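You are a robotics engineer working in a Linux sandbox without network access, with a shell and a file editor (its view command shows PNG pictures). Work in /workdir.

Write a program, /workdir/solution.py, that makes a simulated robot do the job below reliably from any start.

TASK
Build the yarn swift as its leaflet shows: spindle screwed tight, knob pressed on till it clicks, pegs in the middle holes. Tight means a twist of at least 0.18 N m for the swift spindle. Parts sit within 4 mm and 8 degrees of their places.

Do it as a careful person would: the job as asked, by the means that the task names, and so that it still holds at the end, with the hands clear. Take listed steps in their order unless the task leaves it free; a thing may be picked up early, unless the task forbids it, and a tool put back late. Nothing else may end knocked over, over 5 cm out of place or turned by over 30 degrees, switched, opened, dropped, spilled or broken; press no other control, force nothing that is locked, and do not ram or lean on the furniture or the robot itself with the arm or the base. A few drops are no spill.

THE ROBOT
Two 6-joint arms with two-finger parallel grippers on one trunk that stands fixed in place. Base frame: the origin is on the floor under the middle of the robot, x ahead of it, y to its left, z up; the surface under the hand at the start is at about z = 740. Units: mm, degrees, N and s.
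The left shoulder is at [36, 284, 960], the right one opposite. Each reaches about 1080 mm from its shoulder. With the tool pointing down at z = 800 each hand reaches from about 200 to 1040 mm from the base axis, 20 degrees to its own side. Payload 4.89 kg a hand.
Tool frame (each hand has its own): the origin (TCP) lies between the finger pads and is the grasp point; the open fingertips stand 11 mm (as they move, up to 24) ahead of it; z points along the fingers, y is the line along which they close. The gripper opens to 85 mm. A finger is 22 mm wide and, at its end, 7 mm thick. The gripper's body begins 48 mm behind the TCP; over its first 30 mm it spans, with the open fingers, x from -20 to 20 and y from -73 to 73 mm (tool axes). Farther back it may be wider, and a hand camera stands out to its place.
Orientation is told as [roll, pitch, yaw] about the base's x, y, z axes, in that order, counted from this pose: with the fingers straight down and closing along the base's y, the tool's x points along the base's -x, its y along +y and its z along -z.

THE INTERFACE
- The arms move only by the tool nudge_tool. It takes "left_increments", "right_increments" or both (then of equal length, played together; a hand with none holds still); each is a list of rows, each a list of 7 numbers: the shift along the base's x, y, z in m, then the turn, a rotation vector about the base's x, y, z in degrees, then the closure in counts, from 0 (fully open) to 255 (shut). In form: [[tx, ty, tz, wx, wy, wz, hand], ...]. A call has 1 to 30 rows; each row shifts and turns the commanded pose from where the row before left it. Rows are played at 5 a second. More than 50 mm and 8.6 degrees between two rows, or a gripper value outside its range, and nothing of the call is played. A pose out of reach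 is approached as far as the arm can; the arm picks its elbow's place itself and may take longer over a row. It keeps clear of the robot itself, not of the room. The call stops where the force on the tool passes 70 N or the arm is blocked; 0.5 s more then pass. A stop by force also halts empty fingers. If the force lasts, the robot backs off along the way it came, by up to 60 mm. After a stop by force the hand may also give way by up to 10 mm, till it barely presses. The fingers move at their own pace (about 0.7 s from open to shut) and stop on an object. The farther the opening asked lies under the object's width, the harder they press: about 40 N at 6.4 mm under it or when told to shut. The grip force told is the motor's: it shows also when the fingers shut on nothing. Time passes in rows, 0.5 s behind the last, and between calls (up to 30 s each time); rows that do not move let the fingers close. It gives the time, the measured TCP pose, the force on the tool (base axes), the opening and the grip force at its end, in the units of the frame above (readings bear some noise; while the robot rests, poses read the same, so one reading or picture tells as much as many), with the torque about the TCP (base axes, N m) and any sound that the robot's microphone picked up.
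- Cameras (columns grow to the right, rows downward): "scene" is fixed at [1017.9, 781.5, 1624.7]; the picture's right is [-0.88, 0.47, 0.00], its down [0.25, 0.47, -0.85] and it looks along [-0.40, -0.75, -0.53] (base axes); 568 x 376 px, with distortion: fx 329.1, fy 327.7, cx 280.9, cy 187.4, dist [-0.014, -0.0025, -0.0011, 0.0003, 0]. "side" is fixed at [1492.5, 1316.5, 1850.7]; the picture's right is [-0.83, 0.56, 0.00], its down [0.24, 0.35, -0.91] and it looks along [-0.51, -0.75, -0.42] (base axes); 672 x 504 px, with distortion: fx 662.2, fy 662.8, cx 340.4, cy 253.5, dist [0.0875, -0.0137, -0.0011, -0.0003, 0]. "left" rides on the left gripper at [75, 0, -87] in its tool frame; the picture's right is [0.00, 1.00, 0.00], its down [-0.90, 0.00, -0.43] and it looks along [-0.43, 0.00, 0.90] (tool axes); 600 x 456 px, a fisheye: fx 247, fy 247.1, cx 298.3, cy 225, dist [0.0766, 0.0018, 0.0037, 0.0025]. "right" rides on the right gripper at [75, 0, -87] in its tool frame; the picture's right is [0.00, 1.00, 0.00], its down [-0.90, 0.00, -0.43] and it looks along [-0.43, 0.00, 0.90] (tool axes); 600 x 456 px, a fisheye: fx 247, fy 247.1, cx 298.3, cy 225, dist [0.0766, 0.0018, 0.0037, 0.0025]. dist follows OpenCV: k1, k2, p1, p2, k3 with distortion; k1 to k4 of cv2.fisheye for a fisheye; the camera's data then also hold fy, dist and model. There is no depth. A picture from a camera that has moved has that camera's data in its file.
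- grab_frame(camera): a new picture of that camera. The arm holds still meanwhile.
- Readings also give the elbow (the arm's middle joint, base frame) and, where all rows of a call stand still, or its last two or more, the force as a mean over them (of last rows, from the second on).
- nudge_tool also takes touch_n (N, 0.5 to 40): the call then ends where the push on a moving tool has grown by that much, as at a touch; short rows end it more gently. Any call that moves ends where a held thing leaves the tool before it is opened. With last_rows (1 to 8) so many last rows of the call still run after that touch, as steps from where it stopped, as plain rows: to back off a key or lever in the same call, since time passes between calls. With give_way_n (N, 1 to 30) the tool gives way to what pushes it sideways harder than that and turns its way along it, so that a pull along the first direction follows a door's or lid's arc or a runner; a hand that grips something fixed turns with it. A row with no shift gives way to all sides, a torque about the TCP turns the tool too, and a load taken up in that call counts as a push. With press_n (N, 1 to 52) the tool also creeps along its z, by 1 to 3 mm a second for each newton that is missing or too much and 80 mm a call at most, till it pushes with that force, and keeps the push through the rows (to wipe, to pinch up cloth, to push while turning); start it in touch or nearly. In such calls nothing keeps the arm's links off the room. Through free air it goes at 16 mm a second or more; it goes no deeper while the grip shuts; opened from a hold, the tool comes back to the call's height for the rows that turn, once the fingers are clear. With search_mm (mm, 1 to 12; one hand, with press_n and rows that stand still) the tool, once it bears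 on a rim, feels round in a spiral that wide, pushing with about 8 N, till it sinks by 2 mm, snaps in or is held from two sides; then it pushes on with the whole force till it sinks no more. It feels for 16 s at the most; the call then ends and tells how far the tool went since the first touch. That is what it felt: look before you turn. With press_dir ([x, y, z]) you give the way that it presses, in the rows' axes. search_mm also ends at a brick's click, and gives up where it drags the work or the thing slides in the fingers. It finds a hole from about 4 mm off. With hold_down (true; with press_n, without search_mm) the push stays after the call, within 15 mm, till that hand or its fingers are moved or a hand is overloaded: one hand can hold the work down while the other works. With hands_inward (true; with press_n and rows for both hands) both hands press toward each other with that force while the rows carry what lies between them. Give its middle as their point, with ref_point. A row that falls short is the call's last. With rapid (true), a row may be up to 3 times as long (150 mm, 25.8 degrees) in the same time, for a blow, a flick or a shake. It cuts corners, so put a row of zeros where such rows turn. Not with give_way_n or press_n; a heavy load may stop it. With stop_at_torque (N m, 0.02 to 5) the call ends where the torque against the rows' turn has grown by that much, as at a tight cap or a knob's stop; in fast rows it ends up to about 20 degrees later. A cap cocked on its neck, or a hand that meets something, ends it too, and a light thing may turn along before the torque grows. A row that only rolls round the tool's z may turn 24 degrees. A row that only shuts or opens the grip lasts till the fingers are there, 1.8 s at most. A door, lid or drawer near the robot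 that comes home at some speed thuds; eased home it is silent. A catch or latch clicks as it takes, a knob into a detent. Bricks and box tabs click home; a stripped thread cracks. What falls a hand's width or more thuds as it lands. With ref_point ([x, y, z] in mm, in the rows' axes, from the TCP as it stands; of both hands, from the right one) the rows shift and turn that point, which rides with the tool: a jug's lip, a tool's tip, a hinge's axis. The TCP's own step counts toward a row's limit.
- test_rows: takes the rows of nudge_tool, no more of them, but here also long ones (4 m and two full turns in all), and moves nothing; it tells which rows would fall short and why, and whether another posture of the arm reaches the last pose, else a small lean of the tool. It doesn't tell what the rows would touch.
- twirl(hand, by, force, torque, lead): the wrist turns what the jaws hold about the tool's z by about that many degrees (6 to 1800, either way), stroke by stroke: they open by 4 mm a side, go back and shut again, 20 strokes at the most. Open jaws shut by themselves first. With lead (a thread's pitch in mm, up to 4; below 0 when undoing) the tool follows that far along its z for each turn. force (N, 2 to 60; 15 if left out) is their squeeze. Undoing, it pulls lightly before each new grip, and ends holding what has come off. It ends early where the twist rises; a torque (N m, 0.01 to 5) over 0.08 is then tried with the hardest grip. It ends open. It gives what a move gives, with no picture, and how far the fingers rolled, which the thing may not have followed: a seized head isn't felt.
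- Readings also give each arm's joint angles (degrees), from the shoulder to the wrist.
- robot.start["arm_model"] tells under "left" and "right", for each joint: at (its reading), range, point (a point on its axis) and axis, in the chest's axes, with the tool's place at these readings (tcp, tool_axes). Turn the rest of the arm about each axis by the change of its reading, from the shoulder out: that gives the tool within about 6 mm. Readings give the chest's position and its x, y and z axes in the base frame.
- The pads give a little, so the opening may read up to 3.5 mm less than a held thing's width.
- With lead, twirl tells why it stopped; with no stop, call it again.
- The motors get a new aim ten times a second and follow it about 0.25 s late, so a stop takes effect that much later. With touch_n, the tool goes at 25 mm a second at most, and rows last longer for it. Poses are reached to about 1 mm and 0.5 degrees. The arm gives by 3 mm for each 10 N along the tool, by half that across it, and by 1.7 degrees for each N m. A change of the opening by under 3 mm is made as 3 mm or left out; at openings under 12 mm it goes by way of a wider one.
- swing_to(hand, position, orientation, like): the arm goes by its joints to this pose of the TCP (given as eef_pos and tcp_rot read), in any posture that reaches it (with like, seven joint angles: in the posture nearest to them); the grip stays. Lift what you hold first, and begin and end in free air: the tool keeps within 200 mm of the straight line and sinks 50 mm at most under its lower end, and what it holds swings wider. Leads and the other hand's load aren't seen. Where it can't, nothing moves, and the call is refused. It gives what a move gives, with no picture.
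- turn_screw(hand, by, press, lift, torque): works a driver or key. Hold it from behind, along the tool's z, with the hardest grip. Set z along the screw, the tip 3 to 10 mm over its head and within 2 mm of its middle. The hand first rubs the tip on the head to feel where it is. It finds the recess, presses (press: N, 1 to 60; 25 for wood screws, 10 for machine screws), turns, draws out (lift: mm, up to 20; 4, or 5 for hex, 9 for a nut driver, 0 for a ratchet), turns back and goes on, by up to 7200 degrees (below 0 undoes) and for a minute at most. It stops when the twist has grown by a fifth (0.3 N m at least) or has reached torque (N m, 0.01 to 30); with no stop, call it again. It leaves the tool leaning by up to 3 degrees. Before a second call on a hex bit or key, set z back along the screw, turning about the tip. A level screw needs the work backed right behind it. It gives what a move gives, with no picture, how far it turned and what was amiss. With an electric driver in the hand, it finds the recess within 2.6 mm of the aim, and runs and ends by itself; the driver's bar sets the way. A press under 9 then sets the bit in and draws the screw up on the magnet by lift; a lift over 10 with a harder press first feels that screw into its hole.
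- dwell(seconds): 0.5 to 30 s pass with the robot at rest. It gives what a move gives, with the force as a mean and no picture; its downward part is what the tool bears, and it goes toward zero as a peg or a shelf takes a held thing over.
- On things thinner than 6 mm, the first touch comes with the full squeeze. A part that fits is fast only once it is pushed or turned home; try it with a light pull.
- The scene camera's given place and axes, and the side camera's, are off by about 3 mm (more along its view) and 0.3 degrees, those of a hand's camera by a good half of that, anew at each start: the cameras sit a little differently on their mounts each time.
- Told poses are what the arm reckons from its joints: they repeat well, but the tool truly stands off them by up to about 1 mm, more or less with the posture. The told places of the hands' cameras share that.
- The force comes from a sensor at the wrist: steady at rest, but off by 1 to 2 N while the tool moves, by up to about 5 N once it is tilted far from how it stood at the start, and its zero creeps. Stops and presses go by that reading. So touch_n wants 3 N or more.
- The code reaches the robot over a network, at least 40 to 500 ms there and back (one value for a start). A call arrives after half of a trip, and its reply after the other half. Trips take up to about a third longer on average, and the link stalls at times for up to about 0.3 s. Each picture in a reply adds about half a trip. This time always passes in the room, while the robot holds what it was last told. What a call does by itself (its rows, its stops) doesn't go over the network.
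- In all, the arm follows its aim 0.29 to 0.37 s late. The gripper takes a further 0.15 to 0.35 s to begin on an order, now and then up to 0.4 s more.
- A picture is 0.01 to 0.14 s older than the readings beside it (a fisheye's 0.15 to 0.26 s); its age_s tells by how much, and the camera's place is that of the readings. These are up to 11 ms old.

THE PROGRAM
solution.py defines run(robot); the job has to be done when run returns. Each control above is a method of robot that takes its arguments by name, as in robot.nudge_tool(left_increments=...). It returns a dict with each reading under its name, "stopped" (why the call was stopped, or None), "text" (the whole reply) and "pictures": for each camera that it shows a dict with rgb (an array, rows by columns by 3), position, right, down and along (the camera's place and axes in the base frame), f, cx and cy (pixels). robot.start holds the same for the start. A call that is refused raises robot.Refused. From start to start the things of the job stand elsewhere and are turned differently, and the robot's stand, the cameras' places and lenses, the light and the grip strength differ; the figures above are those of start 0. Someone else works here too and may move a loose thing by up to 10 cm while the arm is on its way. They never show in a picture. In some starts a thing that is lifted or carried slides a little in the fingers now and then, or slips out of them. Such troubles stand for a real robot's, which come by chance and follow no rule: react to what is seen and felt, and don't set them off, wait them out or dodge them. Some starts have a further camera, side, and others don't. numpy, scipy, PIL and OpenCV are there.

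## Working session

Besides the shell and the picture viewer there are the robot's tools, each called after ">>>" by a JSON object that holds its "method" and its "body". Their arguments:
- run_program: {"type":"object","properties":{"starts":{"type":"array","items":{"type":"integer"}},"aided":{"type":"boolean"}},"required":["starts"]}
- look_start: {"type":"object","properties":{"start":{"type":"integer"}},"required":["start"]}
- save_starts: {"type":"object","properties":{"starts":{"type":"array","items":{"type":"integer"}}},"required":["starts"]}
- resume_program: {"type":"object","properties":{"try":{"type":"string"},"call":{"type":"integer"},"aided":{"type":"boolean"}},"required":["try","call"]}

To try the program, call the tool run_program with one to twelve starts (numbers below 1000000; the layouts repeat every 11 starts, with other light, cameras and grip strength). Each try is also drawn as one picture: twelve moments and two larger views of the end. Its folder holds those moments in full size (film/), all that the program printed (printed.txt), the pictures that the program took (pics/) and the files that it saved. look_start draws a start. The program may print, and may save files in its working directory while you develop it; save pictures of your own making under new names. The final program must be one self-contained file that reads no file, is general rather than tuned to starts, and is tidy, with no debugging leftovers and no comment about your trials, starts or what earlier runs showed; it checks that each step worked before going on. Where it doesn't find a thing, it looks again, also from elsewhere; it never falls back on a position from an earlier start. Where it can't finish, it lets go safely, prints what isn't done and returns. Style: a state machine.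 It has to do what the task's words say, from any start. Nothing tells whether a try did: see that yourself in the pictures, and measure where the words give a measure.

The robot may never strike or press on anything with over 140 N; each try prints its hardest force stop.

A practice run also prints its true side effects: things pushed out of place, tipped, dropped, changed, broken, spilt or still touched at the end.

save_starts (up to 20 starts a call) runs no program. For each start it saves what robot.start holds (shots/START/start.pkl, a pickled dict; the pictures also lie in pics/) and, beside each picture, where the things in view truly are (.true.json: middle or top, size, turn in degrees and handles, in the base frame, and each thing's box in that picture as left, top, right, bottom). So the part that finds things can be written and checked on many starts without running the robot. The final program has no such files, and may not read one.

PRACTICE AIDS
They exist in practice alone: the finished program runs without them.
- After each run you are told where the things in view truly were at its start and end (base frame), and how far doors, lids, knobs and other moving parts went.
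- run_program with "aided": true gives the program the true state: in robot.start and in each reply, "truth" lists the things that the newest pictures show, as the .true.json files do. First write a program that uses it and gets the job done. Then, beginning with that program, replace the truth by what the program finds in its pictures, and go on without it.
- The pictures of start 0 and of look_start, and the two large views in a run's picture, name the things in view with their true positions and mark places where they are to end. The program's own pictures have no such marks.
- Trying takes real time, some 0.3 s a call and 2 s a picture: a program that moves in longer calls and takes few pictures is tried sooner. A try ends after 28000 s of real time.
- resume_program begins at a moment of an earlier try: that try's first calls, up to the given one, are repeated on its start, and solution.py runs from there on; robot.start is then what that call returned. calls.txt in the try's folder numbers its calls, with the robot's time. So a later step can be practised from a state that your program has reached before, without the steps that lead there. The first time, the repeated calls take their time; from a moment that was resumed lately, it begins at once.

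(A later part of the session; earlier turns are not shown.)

View /workdir/runs/019_start4/film.png

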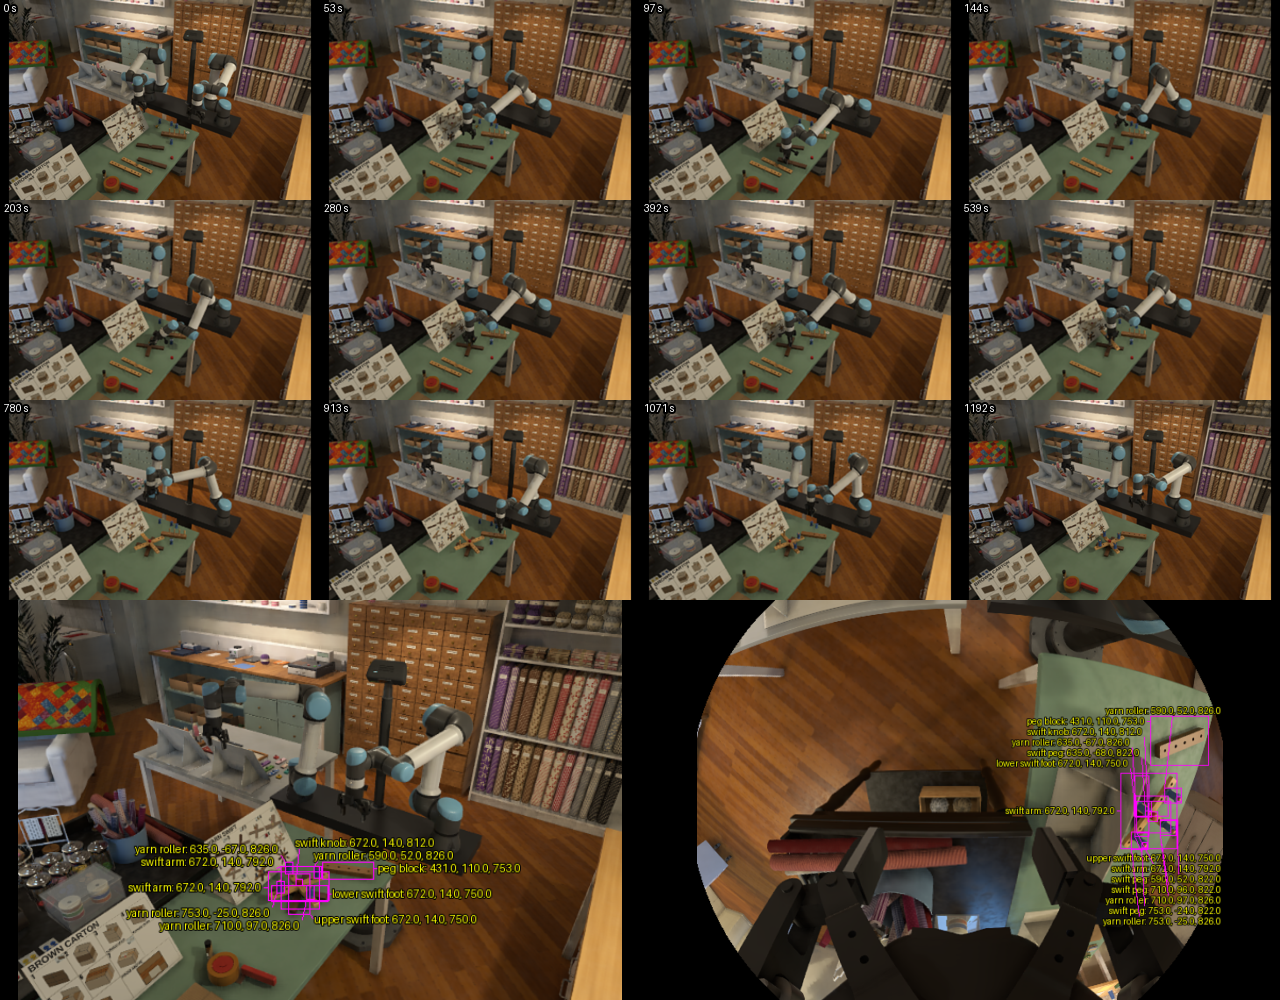

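```bash
cd /workdir && grep -v "^      refit" runs/019_start0/log.txt | cut -c1-220 | sed -n 30,50p; grep -n -B3 -A1 "SETBACK" runs/019_start0/log.txt | head -8 | cut -c1-200; echo ------; grep -v "^      refit" runs/019_start4/log.txt | grep -v "touch_n': 6" | cut -c1-200 | sed -n 1,175p
```

```text
      swift lower foot [705.6 -36.9 750. ] yaw 151.4 d [ 1.  -0.6 -0. ] w [-0.  -0.   0.1] edges 0.48  err [ 2.6  0.1 -0. ] yaw -0.6 ttilt 0
#79 t=128.8 align upper foot
      swift lower foot [705.4 -36.9 749.9] yaw 151.4 d [-0.  -0.1 -0.1] w [-0. -0.  0.] edges 0.48  err [ 2.4  0.1 -0.1] yaw -0.6 ttilt 0
#81 t=129.9 lower upper foot
      #83 132.9 {'touch_n': 5} p [683.5 -73.7 792.2] F [0.3, 0.0, -0.6] M [-0.05, 0.08, 0.01] gap 31.9 | stopped in row 3 (left hand): the force on the tool changed by as much as was asked; the commanded pose now lies on
      #84 137.1 {'press_n': 10, 'search_mm': 3.5} p [683.5 -73.8 768.2] F [0.8, 0.5, 1.8] M [-0.08, 0.09, 0.04] gap 31.9 | the left tool went since the first touch: [-0.2, -0.5, -22.4] / stopped in row 3 (left hand): it 
      high [-0.1  2.2  1.8]
#84 t=137.1 release upper foot
      swift lower foot [705.1 -36.7 749.9] yaw 151.6 d [-0.1  0.1  0.1] w [0.  0.  0.2] edges 0.67  err [ 2.1  0.3 -0.1] yaw -0.4 ttilt 0
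   SETBACK #88 in release: the upper foot is not seen in its place
#88 t=141.0 recover upper foot
#88 t=141.0 survey upper foot
      swift lower foot [702.4 -36.1 749.8] yaw 151.4 d [-2.7  0.6 -0.2] w [ 0.   0.  -0.2] edges 0.49  err [-0.6  0.9 -0.2] yaw -0.6 ttilt 0
      detect: missing ['upper foot'] clutter 882 [('leaflet', [654.0, -308.0, 740.0], 28), ('peg block', [526.0, -115.0, 753.0], 0), ('lower arm', [950.0, -44.0, 749.0], 0), ('upper arm', [1051.0, -78.0, 749.0], 180), ('
#107 t=164.7 look_closer upper foot
      swift lower foot [703.  -36.9 749.6] yaw 152.2 d [ 0.6 -0.8 -0.2] w [0.  0.  0.8] edges 0.53  err [-0.   0.1 -0.4] yaw 0.2 ttilt 0
      detect: missing ['upper foot', 'spindle'] clutter 842 [('leaflet', [654.0, -309.0, 741.0], 28), ('peg block', [526.0, -114.0, 754.0], 0), ('lower arm', [950.0, -44.0, 749.0], 0), ('upper arm', [1051.0, -78.0, 750.0
#113 t=197.0 calibrate upper foot
      mount [-1.3, 0.59, -0.82] [0.02, -0.04, -0.02]
#113 t=197.0 choose upper foot
   SETBACK #113 in choose: the upper foot is not to be seen
84-#84 t=137.1 release upper foot
85-      swift lower foot [705.1 -36.7 749.9] yaw 151.6 d [-0.1  0.1  0.1] w [0.  0.  0.2] edges 0.67  err [ 2.1  0.3 -0.1] yaw -0.4 ttilt 0
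86-      refit upper foot [705.1 -34.6 750. ] d [0. 0. 0.] w [0. 0. 0.] shown 0.9 col 0.93 bare 0.00 edges 0.23 votes 17 BAD err [2.1 2.4 0. ] yaw 0.6 ttilt 0
87:   SETBACK #88 in release: the upper foot is not seen in its place
88-#88 t=141.0 recover upper foot
--
95-#113 t=197.0 calibrate upper foot
96-      mount [-1.3, 0.59, -0.82] [0.02, -0.04, -0.02]
------
#0 t=0.0 park 
#3 t=6.3 survey 
      detect: missing [] clutter 1026 [('leaflet', [664.0, -160.0, 741.0], 28), ('peg block', [432.0, 106.0, 753.0], 0), ('lower arm', [903.0, 46.0, 747.0], 0), ('upper arm', [978.0, -3.0, 748.0], 180
#21 t=33.5 calibrate 
      mount [2.16, -0.21, -2.16] [-0.0, 0.22, 0.05]
#31 t=71.6 choose 
#31 t=71.6 count_in lower foot
#31 t=71.6 choose lower foot
#31 t=71.6 examine upper foot
#34 t=79.0 plan upper foot
      FIT [819.  138.9 750. ] -> [671.1  16.3 750. ] spare 16 lean 0 roll -64
#34 t=79.0 pick upper foot
      gap 32.0 held [40.2 -0.2 16.4]
#45 t=97.4 carry upper foot
#46 t=102.4 align upper foot
      swift lower foot [671.1  16.2 749.1] yaw 112.8 d [ 0.  -0.1 -0.2] w [-0.   0.   0.1] edges 0.96  err [ 0.1 -0.8 -0.9] yaw -0.2 ttilt 0
#48 t=103.7 lower upper foot
      #51 109.8 {'touch_n': 5} p [634.1   0.5 767.1] F [-1.1, 0.2, 1.8] M [-0.06, 0.14, -0.06] gap 32.0 | stopped in row 7 (left hand): the force on the tool changed by as much as was asked; the comma
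      high [ 0.6 -0.4  1.1]
#51 t=109.8 release upper foot
      swift lower foot [670.8  16.2 749. ] yaw 112.8 d [-0.2  0.  -0.1] w [-0.  0. -0.] edges 0.93  err [-0.2 -0.8 -1. ] yaw -0.2 ttilt 0
#55 t=114.8 count_in upper foot
#55 t=114.8 choose upper foot
#55 t=114.8 examine spindle
#59 t=122.4 plan spindle
      SHIFT [409.7 -88.8 752.8] -> [404.  -72.  754.4] spare 16 lean 25 roll -62
#59 t=122.4 pick spindle
      gap 29.9 held [ 0.   0.1 17.4]
#70 t=145.0 carry spindle
#71 t=151.0 align spindle
#73 t=152.2 lower spindle
      #78 160.1 {'touch_n': 5} p [398.2 -70.3 771. ] F [-1.7, -0.3, -0.4] M [0.01, -0.32, 0.02] gap 29.9 | stopped in row 2 (left hand): the force on the tool changed by as much as was asked; the comm
      high [-0.1  0.6  0.2]
#78 t=160.1 release spindle
#82 t=165.0 choose spindle
#82 t=165.0 examine spindle
#86 t=172.2 plan spindle
      FIT [402.8 -71.6 752.2] -> [670.9  15.8 774. ] spare 16 lean 46 roll 19
#86 t=172.2 pick spindle
      gap 29.9 held [-0.8 -0.2 17.5]
#98 t=192.6 carry spindle
#99 t=199.1 align spindle
      swift lower foot [671.2  16.5 749.4] yaw 112.9 d [0.3 0.2 0.5] w [-0.   0.   0.1] edges 0.00  err [ 0.2 -0.5 -0.6] yaw -0.1 ttilt 0
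#101 t=200.5 lower spindle
      #105 207.7 {'touch_n': 5} p [666.3  27.2 787.4] F [-0.7, -1.2, -0.5] M [0.07, -0.06, 0.04] gap 29.9 | stopped in row 5 (left hand): the force on the tool changed by as much as was asked; the com
      high [-0.1 -0.4  1.1]
#105 t=207.7 release spindle
      swift lower foot [670.4  16.6 749.6] yaw 112.6 d [-0.7  0.1  0.2] w [ 0.   0.  -0.3] edges 0.75  err [ 0.4 -0.4 -0.4] yaw -0.4 ttilt 0
#109 t=212.5 count_in spindle
#109 t=212.5 choose spindle
#109 t=212.5 screw spindle
      swift lower foot [670.7  16.4 749.8] yaw 112.6 d [ 0.2 -0.2  0.2] w [-0.  0.  0.] edges 0.76  err [ 0.7 -0.6 -0.2] yaw -0.4 ttilt 0
      #121 238.9 {'press_n': 6} p [672.   14.5 792.8] F [0.0, 2.4, 6.3] M [0.04, -0.11, -0.01] gap 29.9 | 
      #122 240.6 {'press_n': 6} p [671.9  14.5 792.8] F [0.3, 2.3, 6.2] M [0.03, -0.05, -0.01] gap 29.9 | 
      #123 242.4 {'press_n': 6} p [671.9  14.5 792.8] F [0.0, 2.1, 6.1] M [0.06, -0.1, -0.01] gap 29.9 | 
      #124 247.9 {'press_n': 6, 'stop_at_torque': 0.12} p [673.1  13.3 791.6] F [2.1, -0.6, 6.5] M [-0.05, -0.11, 0.03] gap 29.9 | 
      #125 249.3 {'press_n': 6, 'stop_at_torque': 0.12} p [672.6  13.4 791.5] F [2.3, -2.3, 5.7] M [0.01, -0.15, 0.03] gap 29.9 | 
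      #126 250.6 {'press_n': 6, 'stop_at_torque': 0.12} p [672.6  13.2 791.5] F [0.6, -2.5, 5.5] M [0.1, 0.0, 0.04] gap 29.9 | 
      #127 251.9 {'press_n': 6, 'stop_at_torque': 0.12} p [672.6  13.1 791.5] F [-0.1, -1.5, 5.4] M [0.0, -0.1, 0.03] gap 29.9 | 
      #128 253.3 {'press_n': 6, 'stop_at_torque': 0.12} p [672.7  12.9 791.5] F [1.9, -4.2, 4.7] M [-0.07, -0.13, 0.03] gap 29.9 | 
      #129 254.6 {'press_n': 6, 'stop_at_torque': 0.12} p [672.6  12.8 791.4] F [1.1, -3.0, 7.3] M [-0.15, -0.1, 0.03] gap 29.9 | 
      #136 270.3 {'press_n': 6} p [671.2  14.2 791.9] F [-2.6, -0.4, 6.3] M [0.05, 0.06, -0.01] gap 29.6 | 
      #137 272.0 {'press_n': 6} p [671.2  14.2 791.9] F [-2.6, -0.3, 6.2] M [0.05, 0.07, 0.0] gap 29.6 | 
      #138 273.8 {'press_n': 6} p [671.2  14.2 791.9] F [-2.7, -0.3, 6.6] M [0.03, 0.05, 0.0] gap 29.6 | 
      #139 278.3 {'press_n': 6, 'stop_at_torque': 0.12} p [671.   14.3 790.5] F [-2.9, 0.1, 6.5] M [0.02, 0.06, 0.03] gap 29.6 | 
      #140 279.6 {'press_n': 6, 'stop_at_torque': 0.12} p [671.   14.3 790.5] F [-2.7, -1.1, 4.9] M [0.12, -0.03, 0.02] gap 29.6 | 
      #141 280.9 {'press_n': 6, 'stop_at_torque': 0.12} p [671.   14.3 790.5] F [-3.3, 0.1, 6.3] M [-0.01, 0.0, 0.02] gap 29.6 | 
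      #142 282.3 {'press_n': 6, 'stop_at_torque': 0.12} p [671.   14.3 790.5] F [-3.2, 0.4, 5.9] M [-0.03, 0.0, 0.03] gap 29.6 | 
      #143 283.5 {'press_n': 6, 'stop_at_torque': 0.12} p [671.   14.3 790.5] F [-3.7, 0.0, 6.7] M [0.05, -0.06, 0.02] gap 29.6 | 
      #144 284.8 {'press_n': 6, 'stop_at_torque': 0.12} p [671.   14.3 790.5] F [-2.8, -0.6, 4.2] M [0.06, -0.03, 0.03] gap 29.6 | 
      #151 300.5 {'press_n': 6} p [672.   13.6 790.7] F [-1.1, -1.3, 7.8] M [-0.05, -0.08, 0.01] gap 29.6 | 
      #152 302.1 {'press_n': 6} p [672.   13.6 790.7] F [-0.1, -1.8, 5.5] M [-0.04, -0.06, -0.01] gap 29.6 | 
      #153 303.8 {'press_n': 6} p [672.   13.6 790.7] F [-0.2, -2.0, 5.3] M [-0.01, -0.08, -0.01] gap 29.6 | 
      #154 309.3 {'press_n': 6, 'stop_at_torque': 0.12} p [672.   14.3 789.8] F [0.4, 1.7, 5.6] M [-0.05, 0.01, 0.02] gap 29.6 | 
      #155 310.6 {'press_n': 6, 'stop_at_torque': 0.12} p [672.   14.3 789.8] F [-1.2, 1.1, 4.9] M [0.09, -0.21, 0.03] gap 29.6 | 
      #156 311.9 {'press_n': 6, 'stop_at_torque': 0.12} p [672.   14.2 789.8] F [0.3, 1.2, 5.5] M [0.04, 0.0, 0.03] gap 29.6 | 
      #157 313.2 {'press_n': 6, 'stop_at_torque': 0.12} p [672.   14.1 789.8] F [1.2, 0.9, 6.4] M [0.06, 0.11, 0.04] gap 29.6 | 
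      #158 314.6 {'press_n': 6, 'stop_at_torque': 0.12} p [672.   14.1 789.8] F [0.2, 0.9, 6.0] M [0.07, -0.02, 0.03] gap 29.6 | 
      #159 315.9 {'press_n': 6, 'stop_at_torque': 0.12} p [672.   14.  789.7] F [-0.5, 1.1, 5.9] M [0.02, -0.13, 0.03] gap 29.6 | 
      #167 332.7 {'press_n': 6} p [671.5  13.8 790.1] F [-2.9, 0.7, 7.7] M [0.13, -0.03, 0.01] gap 29.9 | 
      #168 334.4 {'press_n': 6} p [671.5  13.8 790.1] F [-2.3, 0.3, 5.5] M [0.12, -0.05, 0.0] gap 29.9 | 
      #169 336.1 {'press_n': 6} p [671.5  13.8 790.1] F [-2.4, 0.1, 5.5] M [0.15, -0.07, 0.0] gap 29.9 | 
      #170 341.2 {'press_n': 6, 'stop_at_torque': 0.12} p [671.5  14.2 789.3] F [-0.6, -0.1, 4.3] M [0.02, -0.1, 0.03] gap 29.9 | 
      #171 343.1 {'press_n': 6, 'stop_at_torque': 0.12} p [671.5  14.  789.2] F [-1.5, 0.3, 6.3] M [0.04, -0.04, 0.03] gap 29.9 | 
      #179 360.1 {'press_n': 6} p [671.2  13.8 788. ] F [-3.1, 0.6, 8.1] M [0.12, -0.03, 0.0] gap 29.1 | 
      #180 361.8 {'press_n': 6} p [671.2  13.8 788. ] F [-3.0, 0.5, 6.1] M [0.11, -0.06, -0.01] gap 29.1 | 
      #181 363.4 {'press_n': 6} p [671.2  13.8 788. ] F [-2.8, 0.4, 5.8] M [0.08, -0.09, -0.01] gap 29.1 | 
      #182 370.6 {'press_n': 6, 'stop_at_torque': 0.12} p [671.2  13.8 787.5] F [-2.2, 0.4, 7.0] M [0.05, -0.07, 0.03] gap 29.1 | 
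      #183 377.7 {'press_n': 6, 'stop_at_torque': 0.12} p [671.3  13.8 787. ] F [-2.4, 1.5, 5.7] M [-0.23, -0.11, 0.02] gap 29.1 | 
      #184 379.6 {'press_n': 6, 'stop_at_torque': 0.12} p [671.2  13.9 787. ] F [-2.6, 0.3, 5.6] M [0.06, -0.11, 0.03] gap 29.1 | 
      #190 393.6 {'press_n': 6} p [671.6  14.4 788.8] F [-2.2, 0.4, 7.5] M [0.08, 0.11, -0.03] gap 29.9 | 
      #191 395.2 {'press_n': 6} p [671.6  14.4 788.8] F [-1.6, -0.2, 5.6] M [0.1, 0.09, -0.03] gap 29.9 | 
      #192 396.9 {'press_n': 6} p [671.6  14.4 788.8] F [-1.8, 0.4, 5.9] M [0.03, 0.06, -0.04] gap 29.9 | 
      #193 405.2 {'press_n': 6, 'stop_at_torque': 0.12} p [671.9  14.  788.1] F [-2.2, 0.5, 6.1] M [-0.02, -0.13, 0.02] gap 29.9 | 
      #194 411.6 {'press_n': 6, 'stop_at_torque': 0.12} p [671.6  13.9 787.7] F [-1.3, 0.3, 0.0] M [-0.1, -0.16, -0.18] gap 29.9 | stopped in row 27 (left hand): the torque grew by the amount asked; t
      #195 413.3 {'press_n': 6} p [671.6  13.8 787.7] F [-2.7, 0.5, 7.9] M [0.08, -0.09, 0.21] gap 29.9 | 
      #196 415.0 {'press_n': 6} p [671.6  13.8 787.7] F [-3.1, 0.8, 6.1] M [0.07, -0.16, 0.22] gap 29.9 | 
      #197 416.6 {'press_n': 6} p [671.7  13.9 787.7] F [-1.9, 0.0, 5.6] M [0.09, -0.05, 0.29] gap 29.9 | 
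      #198 418.3 {'press_n': 6} p [671.7  13.9 787.7] F [-1.7, 0.3, 5.3] M [0.07, -0.13, 0.11] gap 29.9 | 
      #199 419.9 {'press_n': 6} p [671.8  14.  787.6] F [-1.6, 0.6, 5.6] M [0.02, -0.07, 0.21] gap 29.6 | 
      #200 421.7 {'press_n': 6} p [671.9  14.  787.5] F [-1.9, 0.5, 5.9] M [0.01, -0.1, 0.22] gap 29.6 | 
      #201 423.4 {'press_n': 6} p [672.   14.1 787.4] F [-2.9, 0.9, 5.0] M [-0.02, -0.16, 0.14] gap 29.6 | 
      #202 425.0 {'press_n': 6} p [672.   14.1 787.5] F [-2.3, 1.0, 5.9] M [-0.04, -0.03, 0.21] gap 29.1 | 
      #203 426.8 {'press_n': 6} p [671.8  13.9 787.4] F [-3.7, 0.9, 6.4] M [0.02, -0.11, 0.27] gap 29.1 | 
      #204 428.5 {'press_n': 6} p [672.   14.  787.4] F [-2.1, 1.0, 5.4] M [-0.01, -0.04, 0.37] gap 29.1 | 
      #205 430.2 {'press_n': 6} p [672.   14.  787.4] F [-1.9, 1.0, 5.1] M [0.0, -0.06, 0.2] gap 29.1 | 
      #206 431.9 {'press_n': 6} p [671.9  13.9 787.3] F [-4.1, 0.9, 8.0] M [0.06, -0.16, 0.36] gap 29.1 | 
      #207 433.6 {'press_n': 6} p [671.9  14.  787.3] F [-2.7, 0.4, 5.5] M [-0.01, -0.06, 0.26] gap 29.1 | 
      #208 435.3 {'press_n': 6} p [672.   14.  787.3] F [0.4, 1.0, 4.5] M [0.05, -0.19, 0.38] gap 29.1 | 
      #209 436.9 {'press_n': 6} p [672.   13.9 787.3] F [-0.2, 1.1, 5.3] M [0.05, -0.27, 0.19] gap 29.1 | 
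      #210 438.6 {'press_n': 6} p [672.2  13.6 787.2] F [-2.9, -0.2, 4.3] M [-0.1, -0.3, 0.36] gap 29.6 | 
      #211 440.4 {'press_n': 6} p [672.2  13.6 787.2] F [-4.1, 1.7, 6.2] M [-0.08, -0.24, 0.18] gap 29.6 | 
      #212 442.1 {'press_n': 6} p [672.5  13.6 787.3] F [-2.2, 0.0, 5.9] M [-0.03, -0.05, 0.48] gap 29.6 | 
      #213 443.8 {'press_n': 6} p [672.4  13.6 787.3] F [1.9, -1.1, 5.2] M [-0.01, 0.01, 0.31] gap 29.6 | 
      swift lower foot [671.3  14.  749.8] yaw 109.7 d [ 0.7 -2.4  0. ] w [-0.  -0.  -2.9] edges 0.50  err [-0.7  0.  -0.2] yaw -0.3 ttilt 0
#217 t=449.4 choose spindle
#217 t=449.4 examine washer
#221 t=458.1 plan washer
      FIT [319.7 193.7 743.5] -> [671.9  11.7 780. ] spare 16 lean 0 roll -12
#221 t=458.1 pick washer
      gap 31.7 held [ 0.  -0.6 22.1]
#236 t=484.3 carry washer
#237 t=490.5 align washer
      swift lower foot [672.   13.7 749.7] yaw 110.0 d [ 0.7 -0.3 -0.1] w [-0.   0.   0.3] edges 0.73  err [ 0.  -0.3 -0.3] yaw 0.0 ttilt 0
#239 t=491.8 lower washer
      #242 498.9 {'touch_n': 5} p [672.5  13.3 801.9] F [-1.1, -0.5, -0.4] M [0.05, -0.16, 0.0] gap 31.7 | stopped in row 11 (left hand): the force on the tool changed by as much as was asked; the com
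      high [-0.2  0.1 -0.2]
#242 t=498.9 release washer
      swift lower foot [672.4  13.7 749.6] yaw 110.1 d [ 0.4 -0.1 -0.1] w [-0.   0.   0.1] edges 0.86  err [ 0.4 -0.3 -0.4] yaw 0.1 ttilt 0
#246 t=504.0 count_in washer
#246 t=504.0 choose washer
#246 t=504.0 examine lower arm
#250 t=511.0 plan lower arm
      FIT [901.3  50.1 748.6] -> [672.5  12.7 792. ] spare 16 lean 0 roll 105
#250 t=511.0 pick lower arm
      gap 28.1 held [39.7  0.2 18.5]
#262 t=533.7 carry lower arm
#263 t=538.5 align lower arm
      swift lower foot [671.5  13.1 749.6] yaw 109.9 d [-0.8 -0.6  0. ] w [ 0.  -0.  -0.2] edges 0.76  err [-0.5 -0.9 -0.4] yaw -0.1 ttilt 0
#265 t=539.8 lower lower arm
      #267 544.1 {'touch_n': 5} p [689.   48.5 829.4] F [-0.8, 0.8, 0.6] M [-0.01, -0.06, -0.03] gap 28.1 | stopped in row 6 (left hand): the force on the tool changed by as much as was asked; the com
      #268 548.5 {'press_n': 10, 'search_mm': 3.5} p [688.9  49.4 811.3] F [-1.7, -1.0, 1.7] M [0.05, -0.16, -0.03] gap 28.1 | the left tool went since the first touch: [-0.1, 1.0, -17.9] / stopped in
      high [-0.1  0.7  1.4]
#268 t=548.5 release lower arm
      swift lower foot [671.7  13.3 749.6] yaw 110.0 d [ 0.1  0.2 -0. ] w [ 0.  -0.   0.1] edges 0.72  err [-0.3 -0.7 -0.4] yaw -0.0 ttilt 0
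#272 t=553.6 count_in lower arm
#272 t=553.6 choose lower arm
#272 t=553.6 examine upper arm
#276 t=560.5 plan upper arm
#276 t=560.5 drag upper arm
      #281 603.3 {'touch_n': 3} p [969.5 125.9 783.3] F [-0.1, -1.3, 0.5] M [0.15, -0.12, 0.04] gap 0.0 | stopped in row 9 (left hand): the force on the tool changed by as much as was asked; the comma
      #282 605.0 {'press_n': 7} p [969.4 125.9 783.2] F [-2.6, -0.8, 7.5] M [0.17, -0.1, 0.02] gap 0.0 | 
      #283 608.7 {'press_n': 7} p [899.1 148.8 783. ] F [2.2, -1.1, 6.6] M [-0.02, -0.35, -0.02] gap 0.0 | 
#284 t=610.4 survey upper arm
      swift lower foot [671.3  14.1 750. ] yaw 110.0 d [-0.4  0.8  0.5] w [ 0.  0. -0.] edges 0.77  err [-0.7  0.1  0. ] yaw -0.0 ttilt 0
      swift lower arm [671.7  13.8 792.8] yaw 65.1 d [-0.3  1.   0.7] w [ 0.3 -0.3  0.1] edges 0.82  err [-0.3 -0.2  0.8] yaw 0.1 ttilt 0
      detect: missing [] clutter 904 [('leaflet', [664.0, -156.0, 741.0], 28), ('peg block', [431.0, 110.0, 754.0], 0), ('upper arm', [925.0, 27.0, 749.0], 180), ('peg', [429.0, 116.0, 766.0], 0), ('p
#303 t=639.8 calibrate upper arm
      mount [2.16, -0.21, -2.16] [-0.0, 0.22, 0.05]
#303 t=639.8 choose upper arm
#303 t=639.8 examine upper arm
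#306 t=655.0 plan upper arm
      FIT [924.7  27.5 749.1] -> [671.7  13.8 792. ] spare 16 lean 15 roll 114
#306 t=655.0 pick upper arm
      gap 28.1 held [38.9  0.2 29.5]
#319 t=679.6 carry upper arm
#320 t=687.1 align upper arm
      swift lower foot [672.   13.9 750. ] yaw 110.2 d [ 0.7 -0.2 -0.1] w [-0.   0.   0.2] edges 0.14  err [ 0.  -0.1 -0. ] yaw 0.2 ttilt 0
      swift lower arm [672.   13.4 793.1] yaw 65.1 d [ 0.3 -0.4  0.3] w [-0.   0.1 -0. ] edges 0.73  err [ 0.  -0.6  1.1] yaw 0.1 ttilt 0
#322 t=688.4 lower upper arm
      #327 697.0 {'touch_n': 5} p [712.9  -5.6 811.9] F [-0.6, 0.5, 1.3] M [-0.06, -0.06, 0.02] gap 28.1 | stopped in row 7 (left hand): the force on the tool changed by as much as was asked; the comm
      high [ 0.2 -0.   1.5]
#327 t=697.0 release upper arm
      swift lower foot [671.8  13.1 749.8] yaw 109.7 d [-0.2 -0.9 -0.1] w [-0.   0.  -0.5] edges 0.56  err [-0.2 -0.9 -0.2] yaw -0.3 ttilt 0
      swift lower arm [671.9  13.2 793.3] yaw 65.1 d [-0.1 -0.2  0.1] w [-0.1 -0.1  0. ] edges 0.78  err [-0.1 -0.8  1.3] yaw 0.1 ttilt 0
```

```bash
cd /workdir; for r in 009 010 011; do echo "== $r"; cut -c1-190 runs/${r}_start4/printed.txt | tail -62 | sed 's/ \[\]$//; s/stopped in row/STOP/' | awk '{$2=""; print}' | cut -c1-150; done | tail -150
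```

```text
== 009
t3  [670.28 17.28 774.11] 0.0 moved [ 0.28 -0.72 0.11] [ 0.07 -0.15 0. ] q 0.7
t3  [669.45 16.91 749.92] 23.41 moved [-0.55 -1.09 -0.08] [-0. -0. 0.41] q 0.89
t3  [670.42 16.85 749.84] 113.32 moved [ 0.42 -1.15 -0.16] [-0. -0. 0.17] q 0.83
at  [669.8, 17.1, 792.5] [0.1, 0.2, -19.9] F [-0.6, 0.2, 0.1] M [-0.04, -0.07, 0.02] gap 44.7 0.0 |
twirl  [669.7, 16.8, 790.5] [0.1, 0.1, -19.8] F [-0.8, -1.1, 0.3] M [0.14, -0.1, -0.01] gap 44.7 0.1 | fingers rolled: 720.0 / strokes: 6
truth  swift foot [669.0, 18.0, 750.0] 112.0 0 [740.0, 760.0]
truth  swift foot [669.0, 18.0, 750.0] 23.0 0 [740.0, 760.0]
truth  spindle [669.0, 18.0, 781.0] 70.0 0 [748.0, 815.0]
twirl  [670.4, 17.3, 789.3] [0.6, 0.2, -19.4] F [-0.8, -0.6, 0.1] M [0.08, -0.11, -0.02] gap 44.7 0.1 | fingers rolled: 720.0 / strokes: 6
truth  swift foot [670.0, 18.0, 750.0] 111.0 0 [740.0, 760.0]
truth  swift foot [670.0, 18.0, 750.0] 21.0 0 [740.0, 760.0]
truth  spindle [670.0, 18.0, 779.0] 71.0 0 [745.0, 812.0]
twirl  [670.9, 17.0, 789.1] [0.6, -0.2, -18.4] F [-0.8, 0.1, 0.6] M [-0.06, -0.1, 0.0] gap 44.7 0.1 | fingers rolled: 720.0 / strokes: 7
truth  swift foot [672.0, 17.0, 750.0] 167.0 0 [740.0, 760.0]
truth  swift foot [672.0, 17.0, 750.0] 78.0 0 [740.0, 760.0]
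truth  spindle [672.0, 17.0, 777.0] 48.0 0 [744.0, 811.0]
twirl  [671.9, 16.7, 788.3] [-0.6, 0.6, 179.5] F [-1.2, -0.4, -0.3] M [0.03, -0.2, -0.01] gap 44.5 0.1 | fingers rolled: 700.0 / strokes: 9
truth  swift foot [672.0, 17.0, 750.0] 119.0 0 [740.0, 760.0]
truth  swift foot [672.0, 17.0, 750.0] 30.0 0 [740.0, 760.0]
truth  spindle [672.0, 17.0, 777.0] -1.0 0 [744.0, 811.0]
== 010
at  [671.9, 16.8, 788.1] [0.1, -0.1, 100.0] F [-1.1, 0.1, -1.0] M [-0.03, -0.15, -0.02] gap 44.5 0.1 |
[22.9,  0.0, 80.2, 125.5, 90.1, 122.9]
grip  [671.7, 16.7, 788.2] [0.0, -0.2, 99.9] F [-0.8, -0.5, -0.8] M [0.13, -0.36, -0.03] gap 29.1 44.0 |
press  [671.8, 16.7, 788.2] [-0.1, -0.1, 99.9] F [-8.6, 3.8, 26.0] M [0.09, 0.04, 0.02] gap 29.1 43.8 |
truth  swift foot [672.0, 17.0, 750.0] 119.0 0 [740.0, 760.0] | upper swift foot [672.0, 17.0, 750.0] 30.0 0 [740.0, 760.0] | swift spindle [672.0, 17
turn  [672.2, 16.4, 786.2] [-0.3, 0.2, 94.5] F [-5.2, 0.9, 23.9] M [-0.02, 0.02, 0.3] gap 29.6 44.0 |
truth  swift foot [672.0, 17.0, 750.0] 119.0 0 [740.0, 760.0] | upper swift foot [672.0, 17.0, 750.0] 30.0 0 [740.0, 760.0] | swift spindle [672.0, 17
turn  [672.2, 16.1, 784.5] [-0.2, -0.1, 88.1] F [-4.6, 0.5, 23.6] M [-0.03, 0.12, 0.23] gap 29.9 44.1 |
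truth  swift foot [672.0, 17.0, 750.0] 119.0 0 [740.0, 760.0] | upper swift foot [672.0, 17.0, 750.0] 30.0 0 [740.0, 760.0] | swift spindle [672.0, 17
turn  [672.1, 15.0, 784.4] [-0.1, 0.2, 82.6] F [-5.4, -2.8, 24.3] M [0.05, 0.4, 0.38] gap 29.9 43.3 |
truth  swift foot [672.0, 17.0, 750.0] 119.0 0 [740.0, 760.0] | upper swift foot [672.0, 17.0, 750.0] 30.0 0 [740.0, 760.0] | swift spindle [672.0, 17
turn  [671.9, 15.1, 784.4] [-0.1, 0.1, 76.6] F [-7.2, -0.9, 24.9] M [0.18, 0.62, 0.3] gap 29.1 43.8 |
truth  swift foot [672.0, 17.0, 750.0] 119.0 0 [740.0, 760.0] | upper swift foot [672.0, 17.0, 750.0] 30.0 0 [740.0, 760.0] | swift spindle [672.0, 17
turn  [671.7, 15.0, 784.4] [-0.1, 0.2, 71.2] F [-6.2, -3.1, 27.0] M [0.2, 0.42, 0.56] gap 29.1 44.1 |
truth  swift foot [672.0, 17.0, 750.0] 119.0 0 [740.0, 760.0] | upper swift foot [672.0, 17.0, 750.0] 30.0 0 [740.0, 760.0] | swift spindle [672.0, 17
back  [671.8, 15.0, 784.4] [-0.1, 0.1, 71.3] F [-6.9, -0.7, 25.6] M [0.33, 0.62, -0.16] gap 29.1 43.7 |
truth  swift foot [672.0, 17.0, 750.0] 119.0 0 [740.0, 760.0] | upper swift foot [672.0, 17.0, 750.0] 30.0 0 [740.0, 760.0] | swift spindle [672.0, 17
back  [671.9, 15.4, 784.4] [-0.1, 0.1, 73.2] F [-7.7, -0.5, 26.9] M [0.35, 0.4, -0.44] gap 29.1 43.8 |
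truth  swift foot [672.0, 17.0, 750.0] 119.0 0 [740.0, 760.0] | upper swift foot [672.0, 17.0, 750.0] 30.0 0 [740.0, 760.0] | swift spindle [672.0, 17
back  [671.8, 15.5, 784.1] [-0.1, 0.1, 74.9] F [-5.9, 0.6, 24.9] M [0.26, 0.21, -0.55] gap 29.1 42.9 |
truth  swift foot [672.0, 17.0, 750.0] 119.0 0 [740.0, 760.0] | upper swift foot [672.0, 17.0, 750.0] 30.0 0 [740.0, 760.0] | swift spindle [672.0, 17
back  [671.9, 15.6, 784.1] [-0.1, 0.0, 76.8] F [-5.3, 1.3, 27.2] M [0.22, 0.72, -0.5] gap 29.1 43.7 |
truth  swift foot [672.0, 17.0, 750.0] 119.0 0 [740.0, 760.0] | upper swift foot [672.0, 17.0, 750.0] 30.0 0 [740.0, 760.0] | swift spindle [672.0, 17
back  [671.9, 15.7, 784.1] [-0.1, 0.0, 79.1] F [-4.2, 0.2, 21.4] M [0.08, -0.3, -0.29] gap 29.1 44.5 |
truth  swift foot [672.0, 17.0, 750.0] 119.0 0 [740.0, 760.0] | upper swift foot [672.0, 17.0, 750.0] 30.0 0 [740.0, 760.0] | swift spindle [672.0, 17
back  [672.0, 15.7, 784.1] [-0.1, 0.0, 81.3] F [-6.1, 1.4, 24.2] M [0.04, -0.36, -0.26] gap 29.6 44.0 |
truth  swift foot [672.0, 17.0, 750.0] 119.0 0 [740.0, 760.0] | upper swift foot [672.0, 17.0, 750.0] 30.0 0 [740.0, 760.0] | swift spindle [672.0, 17
back  [672.0, 15.7, 784.1] [-0.1, 0.0, 83.2] F [-5.8, 0.9, 23.0] M [0.08, -0.39, -0.17] gap 29.6 44.0 |
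truth  swift foot [672.0, 17.0, 750.0] 119.0 0 [740.0, 760.0] | upper swift foot [672.0, 17.0, 750.0] 30.0 0 [740.0, 760.0] | swift spindle [672.0, 17
back  [672.2, 15.8, 784.1] [-0.1, 0.1, 85.7] F [-5.1, 1.0, 26.6] M [0.25, 0.53, -0.16] gap 29.6 43.5 |
truth  swift foot [672.0, 17.0, 750.0] 120.0 0 [740.0, 760.0] | upper swift foot [672.0, 17.0, 750.0] 30.0 0 [740.0, 760.0] | swift spindle [672.0, 17
== 011
grip  z 788.3 yaw 99.6 F [-1.6 -0.3 -0.8] M [0.13, -0.43, 0.01] gap 29.1 foot 30.0 rel -32.0
free+  z 788.3 yaw 96.3 F [ 0.1 0.1 -0.2] M [0.01, -0.09, 0.06] gap 29.1 foot 27.0 rel -32.0
free+  z 788.3 yaw 91.9 F [-1.3 0. 0.5] M [-0.1, 0.14, 0.07] gap 29.1 foot 23.0 rel -32.0
free+  z 788.3 yaw 88.0 F [ 0.3 -0.7 -0.2] M [0.02, -0.09, 0.06] gap 29.1 foot 19.0 rel -32.0
free-  z 788.2 yaw 91.7 F [-0.7 -0.9 -0.2] M [-0.02, 0.13, -0.08] gap 29.1 foot 22.0 rel -32.0
free-  z 788.2 yaw 95.5 F [-0.7 0. 0. ] M [0.04, -0.3, -0.04] gap 29.1 foot 25.0 rel -32.0
free-  z 788.2 yaw 99.8 F [-1.3 -0.6 -1.4] M [-0.01, -0.16, -0.02] gap 29.1 foot 29.0 rel -32.0
free-  z 788.2 yaw 103.6 F [-1.3 -1.7 -1.1] M [0.12, -0.49, -0.19] gap 29.1 foot 32.0 rel -31.0
grip  z 788.1 yaw 103.8 F [-2.3 -0.5 0.3] M [0.18, -0.3, 0.05] gap 29.1 foot 33.0 rel -32.0
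p12-  z 787.9 yaw 107.2 F [-6.6 3.5 15.3] M [0.06, -0.17, -0.37] gap 29.1 foot 33.0 rel -29.0
p12-  z 787.9 yaw 111.4 F [-3.3 2.1 10.8] M [0.06, -0.1, -0.23] gap 29.1 foot 33.0 rel -25.0
p12-  z 787.8 yaw 115.3 F [-5.5 1.8 13.8] M [0.17, -0.15, -0.15] gap 29.1 foot 33.0 rel -22.0
p12-  z 787.8 yaw 119.4 F [-4.8 2.1 12. ] M [0.13, -0.23, -0.09] gap 29.1 foot 33.0 rel -18.0
grip  z 784.6 yaw 120.0 F [-0.7 -0.9 -0.7] M [-0.11, -0.05, 0.06] gap 29.1 foot 33.0 rel -17.0
free-  z 784.6 yaw 123.8 F [-0.2 -0.3 -0.2] M [-0.06, 0.06, -0.05] gap 29.1 foot 33.0 rel -14.0
free-  z 784.7 yaw 127.8 F [-1.1 -0.2 0.7] M [0.05, -0.02, -0.04] gap 29.1 foot 33.0 rel -10.0
free-  z 784.7 yaw 131.7 F [-1.9 -0.5 0.5] M [0.07, -0.17, -0.04] gap 29.1 foot 33.0 rel -6.0
free+  z 784.7 yaw 128.0 F [-1.5 0. 0.5] M [-0.01, -0.13, 0.03] gap 29.1 foot 33.0 rel -9.0
free+  z 784.6 yaw 124.1 F [-1.2 0.1 0.1] M [0.01, -0.06, 0.03] gap 29.1 foot 33.0 rel -13.0
free+  z 784.6 yaw 119.9 F [-1.7 -0.2 0.4] M [0.17, -0.46, 0.04] gap 29.1 foot 33.0 rel -17.0
free+  z 784.6 yaw 116.0 F [-0.6 1.5 -0.2] M [-0.18, 0.08, -0.01] gap 29.1 foot 31.0 rel -19.0
free+  z 784.6 yaw 111.7 F [ 0.1 0.7 -0.7] M [0.03, -0.2, 0.03] gap 29.1 foot 29.0 rel -21.0
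free+  z 784.5 yaw 108.0 F [-1.5 0.7 0.1] M [-0.04, -0.04, 0.02] gap 29.1 foot 27.0 rel -23.0
free+  z 784.5 yaw 104.0 F [-0.9 0.2 -0.3] M [-0.16, -0.21, 0.09] gap 29.1 foot 27.0 rel -27.0
free+  z 784.5 yaw 100.2 F [-1.5 0.2 -1. ] M [-0.09, -0.24, 0.13] gap 29.1 foot 25.0 rel -29.0
free+  z 784.6 yaw 96.1 F [-0.9 -0.7 -1.2] M [-0.04, 0.05, 0.03] gap 29.1 foot 22.0 rel -30.0
free+  z 784.5 yaw 92.1 F [-1.1 -0.4 -0.8] M [0.05, -0.22, 0.13] gap 29.1 foot 18.0 rel -29.0
free+  z 784.5 yaw 88.0 F [-0.5 -0.1 -0.7] M [-0.13, -0.25, 0.06] gap 29.1 foot 15.0 rel -30.0
free+  z 784.5 yaw 84.1 F [-0.4 0. -0.2] M [-0.01, -0.11, 0.07] gap 29.1 foot 11.0 rel -30.0
grip  z 789.6 yaw 84.1 F [-2.4 0.6 0.9] M [-0.05, 0.03, -0.07] gap 29.1 foot 11.0 rel -30.0
p6+  z 789.6 yaw 80.7 F [-2.5 0.1 5.4] M [0.05, 0.01, 0.46] gap 29.1 foot 10.0 rel -32.0
p6+  z 789.5 yaw 77.0 F [-2.2 0. 6.4] M [0.04, 0.05, 0.49] gap 29.1 foot 10.0 rel -34.0
p6+  z 789.4 yaw 73.0 F [-2.3 0. 4.7] M [-0.05, -0.05, 0.6] gap 29.6 foot 9.0 rel -36.0
p6+  z 789.3 yaw 69.2 F [-3.8 0.5 8.2] M [-0.03, -0.22, 0.69] gap 29.6 foot 9.0 rel -38.0
grip  z 786.7 yaw 67.9 F [-1.8 0. 0. ] M [0.03, -0.45, 0.02] gap 29.6 foot 9.0 rel -38.0
p10+  z 786.4 yaw 64.9 F [-3.9 0.4 11.5] M [0.16, -0.01, 0.46] gap 29.9 foot 9.0 rel -39.0
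p10+  z 785.8 yaw 60.6 F [-3.7 0.9 10.4] M [0.06, -0.11, 0.44] gap 29.9 foot 8.0 rel -38.0
p10+  z 785.5 yaw 56.4 F [-3. -0.1 7.9] M [0.12, -0.11, 0.35] gap 29.9 foot 8.0 rel -38.0
p10+  z 785.3 yaw 52.4 F [-3.8 0.9 9.4] M [0.08, -0.18, 0.26] gap 29.6 foot 8.0 rel -39.0
grip  z 785.5 yaw 51.7 F [-1.9 0.9 0.2] M [-0.02, -0.25, -0.02] gap 29.6 foot 8.0 rel -39.0
p15+  z 785.0 yaw 48.1 F [-6.8 3.2 19.5] M [0.03, -0.02, 0.17] gap 29.1 foot 8.0 rel -39.0
p15+  z 784.3 yaw 44.9 F [-5.1 2. 13.1] M [0.01, -0.08, 0.53] gap 29.1 foot 8.0 rel -39.0
p15+  z 784.3 yaw 41.1 F [-6.6 2.7 15.9] M [-0.12, -0.15, 0.77] gap 29.6 foot 8.0 rel -39.0
p15+  z 784.3 yaw 37.1 F [-6.8 1.6 16.7] M [0.09, -0.1, 0.57] gap 29.9 foot 8.0 rel -39.0
grip  z 784.7 yaw 36.0 F [ 0.4 -2.4 4.1] M [-0.02, -0.1, -0.02] gap 29.9 foot 8.0 rel -39.0
stop0.2  z 784.6 yaw 35.1 F [-0.4 -0.5 1. ] M [0.0, -0.1, -0.31] gap 29.9 foot 8.0 rel -39.0 STOP 2 (left hand): the torque grew by the amount asked; 
grip  z 789.6 yaw 35.9 F [-1.3 -0.1 -0.8] M [-0.03, -0.32, -0.06] gap 29.9 foot 9.0 rel -40.0
stop0.26  z 789.3 yaw 35.2 F [-0.5 0.4 0.6] M [0.04, 0.0, -0.32] gap 29.9 foot 9.0 rel -39.0 STOP 3 (left hand): the torque grew by the amount asked; 
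grip  z 790.3 yaw 35.6 F [-2.4 0.6 0. ] M [-0.17, -0.22, -0.09] gap 29.9 foot 10.0 rel -40.0
stop0.32  z 790.1 yaw 34.9 F [-0.6 0.4 0.8] M [0.02, -0.06, -0.27] gap 29.9 foot 11.0 rel -40.0 STOP 3 (left hand): the torque grew by the amount aske
grip  z 790.2 yaw 35.3 F [-1.2 0.2 0. ] M [0.22, 0.1, 0.02] gap 29.9 foot 11.0 rel -39.0
```

```bash
cd /workdir && grep -v "^      refit" runs/019_start4/log.txt | grep -v "touch_n': 6" | sed -n '176,$p' | grep -E "SETBACK|high|search|heard|press_n|inspect|square|END|gap .* held" | cut -c1-210; grep -B6 SETBACK runs/019_start4/log.txt | cut -c1-200; echo; grep -A30 " inspect" runs/019_start4/log.txt | cut -c1-200
```

```text
      gap 26.0 held [-0.8 -0.5 16.8]
      high [0.1 0.2 0.4]
      #367 762.9 {'press_n': 20} p [672.2  11.9 848. ] F [-5.7, 2.5, 19.3] M [0.07, -0.09, 0.02] gap 0.0 | 
      #368 764.6 {'press_n': 27} p [672.5  11.9 847.9] F [-8.0, 3.7, 28.4] M [0.09, 0.0, 0.02] gap 0.0 | 
      #369 766.3 {'press_n': 34} p [672.2  12.2 846.9] F [-9.8, 4.1, 32.5] M [0.15, -0.04, 0.01] gap 0.0 | heard: snap
   SETBACK #370 in press_knob: the hand did not get there: out of reach
      gap 12.0 held [-0.6  0.2 58.7]
      high [-0.4  0.2 -2. ]
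      gap 12.0 held [-0.7 -0.3 58.1]
      high [ 0.6  0.1 -2.8]
      gap 12.0 held [-1.2 -0.2 58.1]
      high [ 1.2 -0.1 -1.9]
      gap 12.0 held [-0.8 -0.3 57.9]
      high [ 0.2 -0.1 -2.6]
      gap 29.1 held [-0.1 -0.3 29. ]
      high [-0.3  0.  -2.9]
      gap 29.1 held [-0.7 -0.5 29. ]
      high [ 0.3  0.1 -2.7]
      gap 29.6 held [ 0.1  0.2 28.6]
      high [ 0.3 -0.1 -1.7]
      gap 28.9 held [-0.6 -1.  28.9]
      high [-0.1 -0.3 -2.7]
#587 t=1165.9 inspect roller
END 1192.2 598
      swift lower foot [672.   13.3 749.8] yaw 109.7 d [ 0.   0.4 -0. ] w [ 0.  0. -0.] edges 0.49  err [-0.  -0.7 -0.2] yaw -0.3 ttilt 0
      swift lower arm [671.6  13.5 793.6] yaw 65.1 d [ 0.   0.4 -0.1] w [0.3 0.5 0. ] edges 0.69  err [-0.4 -0.5  1.6] yaw 0.1 ttilt 0
      #366 761.1 {'touch_n': 5} p [672.   12.  848.3] F [-1.7, 0.0, 0.3] M [-0.03, -0.25, 0.01] gap 0.0 | stopped in row 5 (left hand): the force on the tool changed by as much as was asked; the comma
      #367 762.9 {'press_n': 20} p [672.2  11.9 848. ] F [-5.7, 2.5, 19.3] M [0.07, -0.09, 0.02] gap 0.0 | 
      #368 764.6 {'press_n': 27} p [672.5  11.9 847.9] F [-8.0, 3.7, 28.4] M [0.09, 0.0, 0.02] gap 0.0 | 
      #369 766.3 {'press_n': 34} p [672.2  12.2 846.9] F [-9.8, 4.1, 32.5] M [0.15, -0.04, 0.01] gap 0.0 | heard: snap
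   SETBACK #370 in press_knob: the hand did not get there: out of reach

#587 t=1165.9 inspect roller
      swift lower foot [671.9  13.5 749.3] yaw 109.9 d [ 0.   0.  -0.3] w [-0.  -0.  -0.3] edges 0.79  err [-0.1 -0.5 -0.7] yaw -0.1 ttilt 0
      swift lower arm [671.8  13.8 794.1] yaw 65.0 d [ 0.1 -0.2 -0.3] w [-0.3 -0.3  0.1] edges 0.68  err [-0.2 -0.2  2.1] yaw -0.0 ttilt 0
      refit roller [634.2 -68.6 825.5] d [-0.4 -0.5 -0.8] w [ 0.3  0.8 -0. ] shown 2.3 col 1.00 bare 0.00 edges 0.77 votes 168  err [-0.8 -1.6 -0.5] ttilt 0
      refit roller [753.8 -25.9 825.4] d [ 1.1 -0.5 -0.3] w [ 0.2 -0.4  0. ] shown 2.4 col 0.98 bare 0.00 edges 0.81 votes 227  err [ 0.8 -0.9 -0.6] ttilt 0
      refit roller [710.1  96.2 826.1] d [-0.   0.  -0.3] w [ 0.5 -0.5  0. ] shown 2.2 col 0.98 bare 0.00 edges 0.84 votes 236  err [ 0.1 -0.8  0.1] ttilt 0
      refit roller [589.   51.6 825.5] d [-0.5  0.7 -0.8] w [ 0.3  0.4 -0. ] shown 2.4 col 0.96 bare 0.00 edges 0.83 votes 233  err [-1.  -0.4 -0.5] ttilt 0
      refit peg [590.   51.4 798.9] d [-0.5  0.4 -1. ] w [-0.1 -0.1  0. ] shown 0.2 col 0.82 bare 0.00 edges 0.96 votes 55  err [-0.2 -0.6 -0.6] ttilt 0
      refit peg [709.3  95.5 799.3] d [-0.4  0.4  0.5] w [-0.  0.  0.] shown 0.2 col 0.87 bare 0.00 edges 0.94 votes 50  err [-0.3 -0.5 -0.2] ttilt 0
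      refit peg [752.8 -24.8 798.7] d [ 0.4 -0.3 -1. ] w [-0.3  0.  -0. ] shown 0.2 col 0.88 bare 0.00 edges 0.95 votes 51  err [ 0.2 -1.1 -0.8] ttilt 0
      refit peg [633.5 -69.3 798.3] d [-0.3 -0.4 -3.3] w [ 0.3 -0.1 -0. ] shown 0.2 col 0.85 bare 0.00 edges 0.96 votes 48  err [-1.3 -1.3 -1.2] ttilt 0
#597 t=1186.4 leave roller
END 1192.2 598
```

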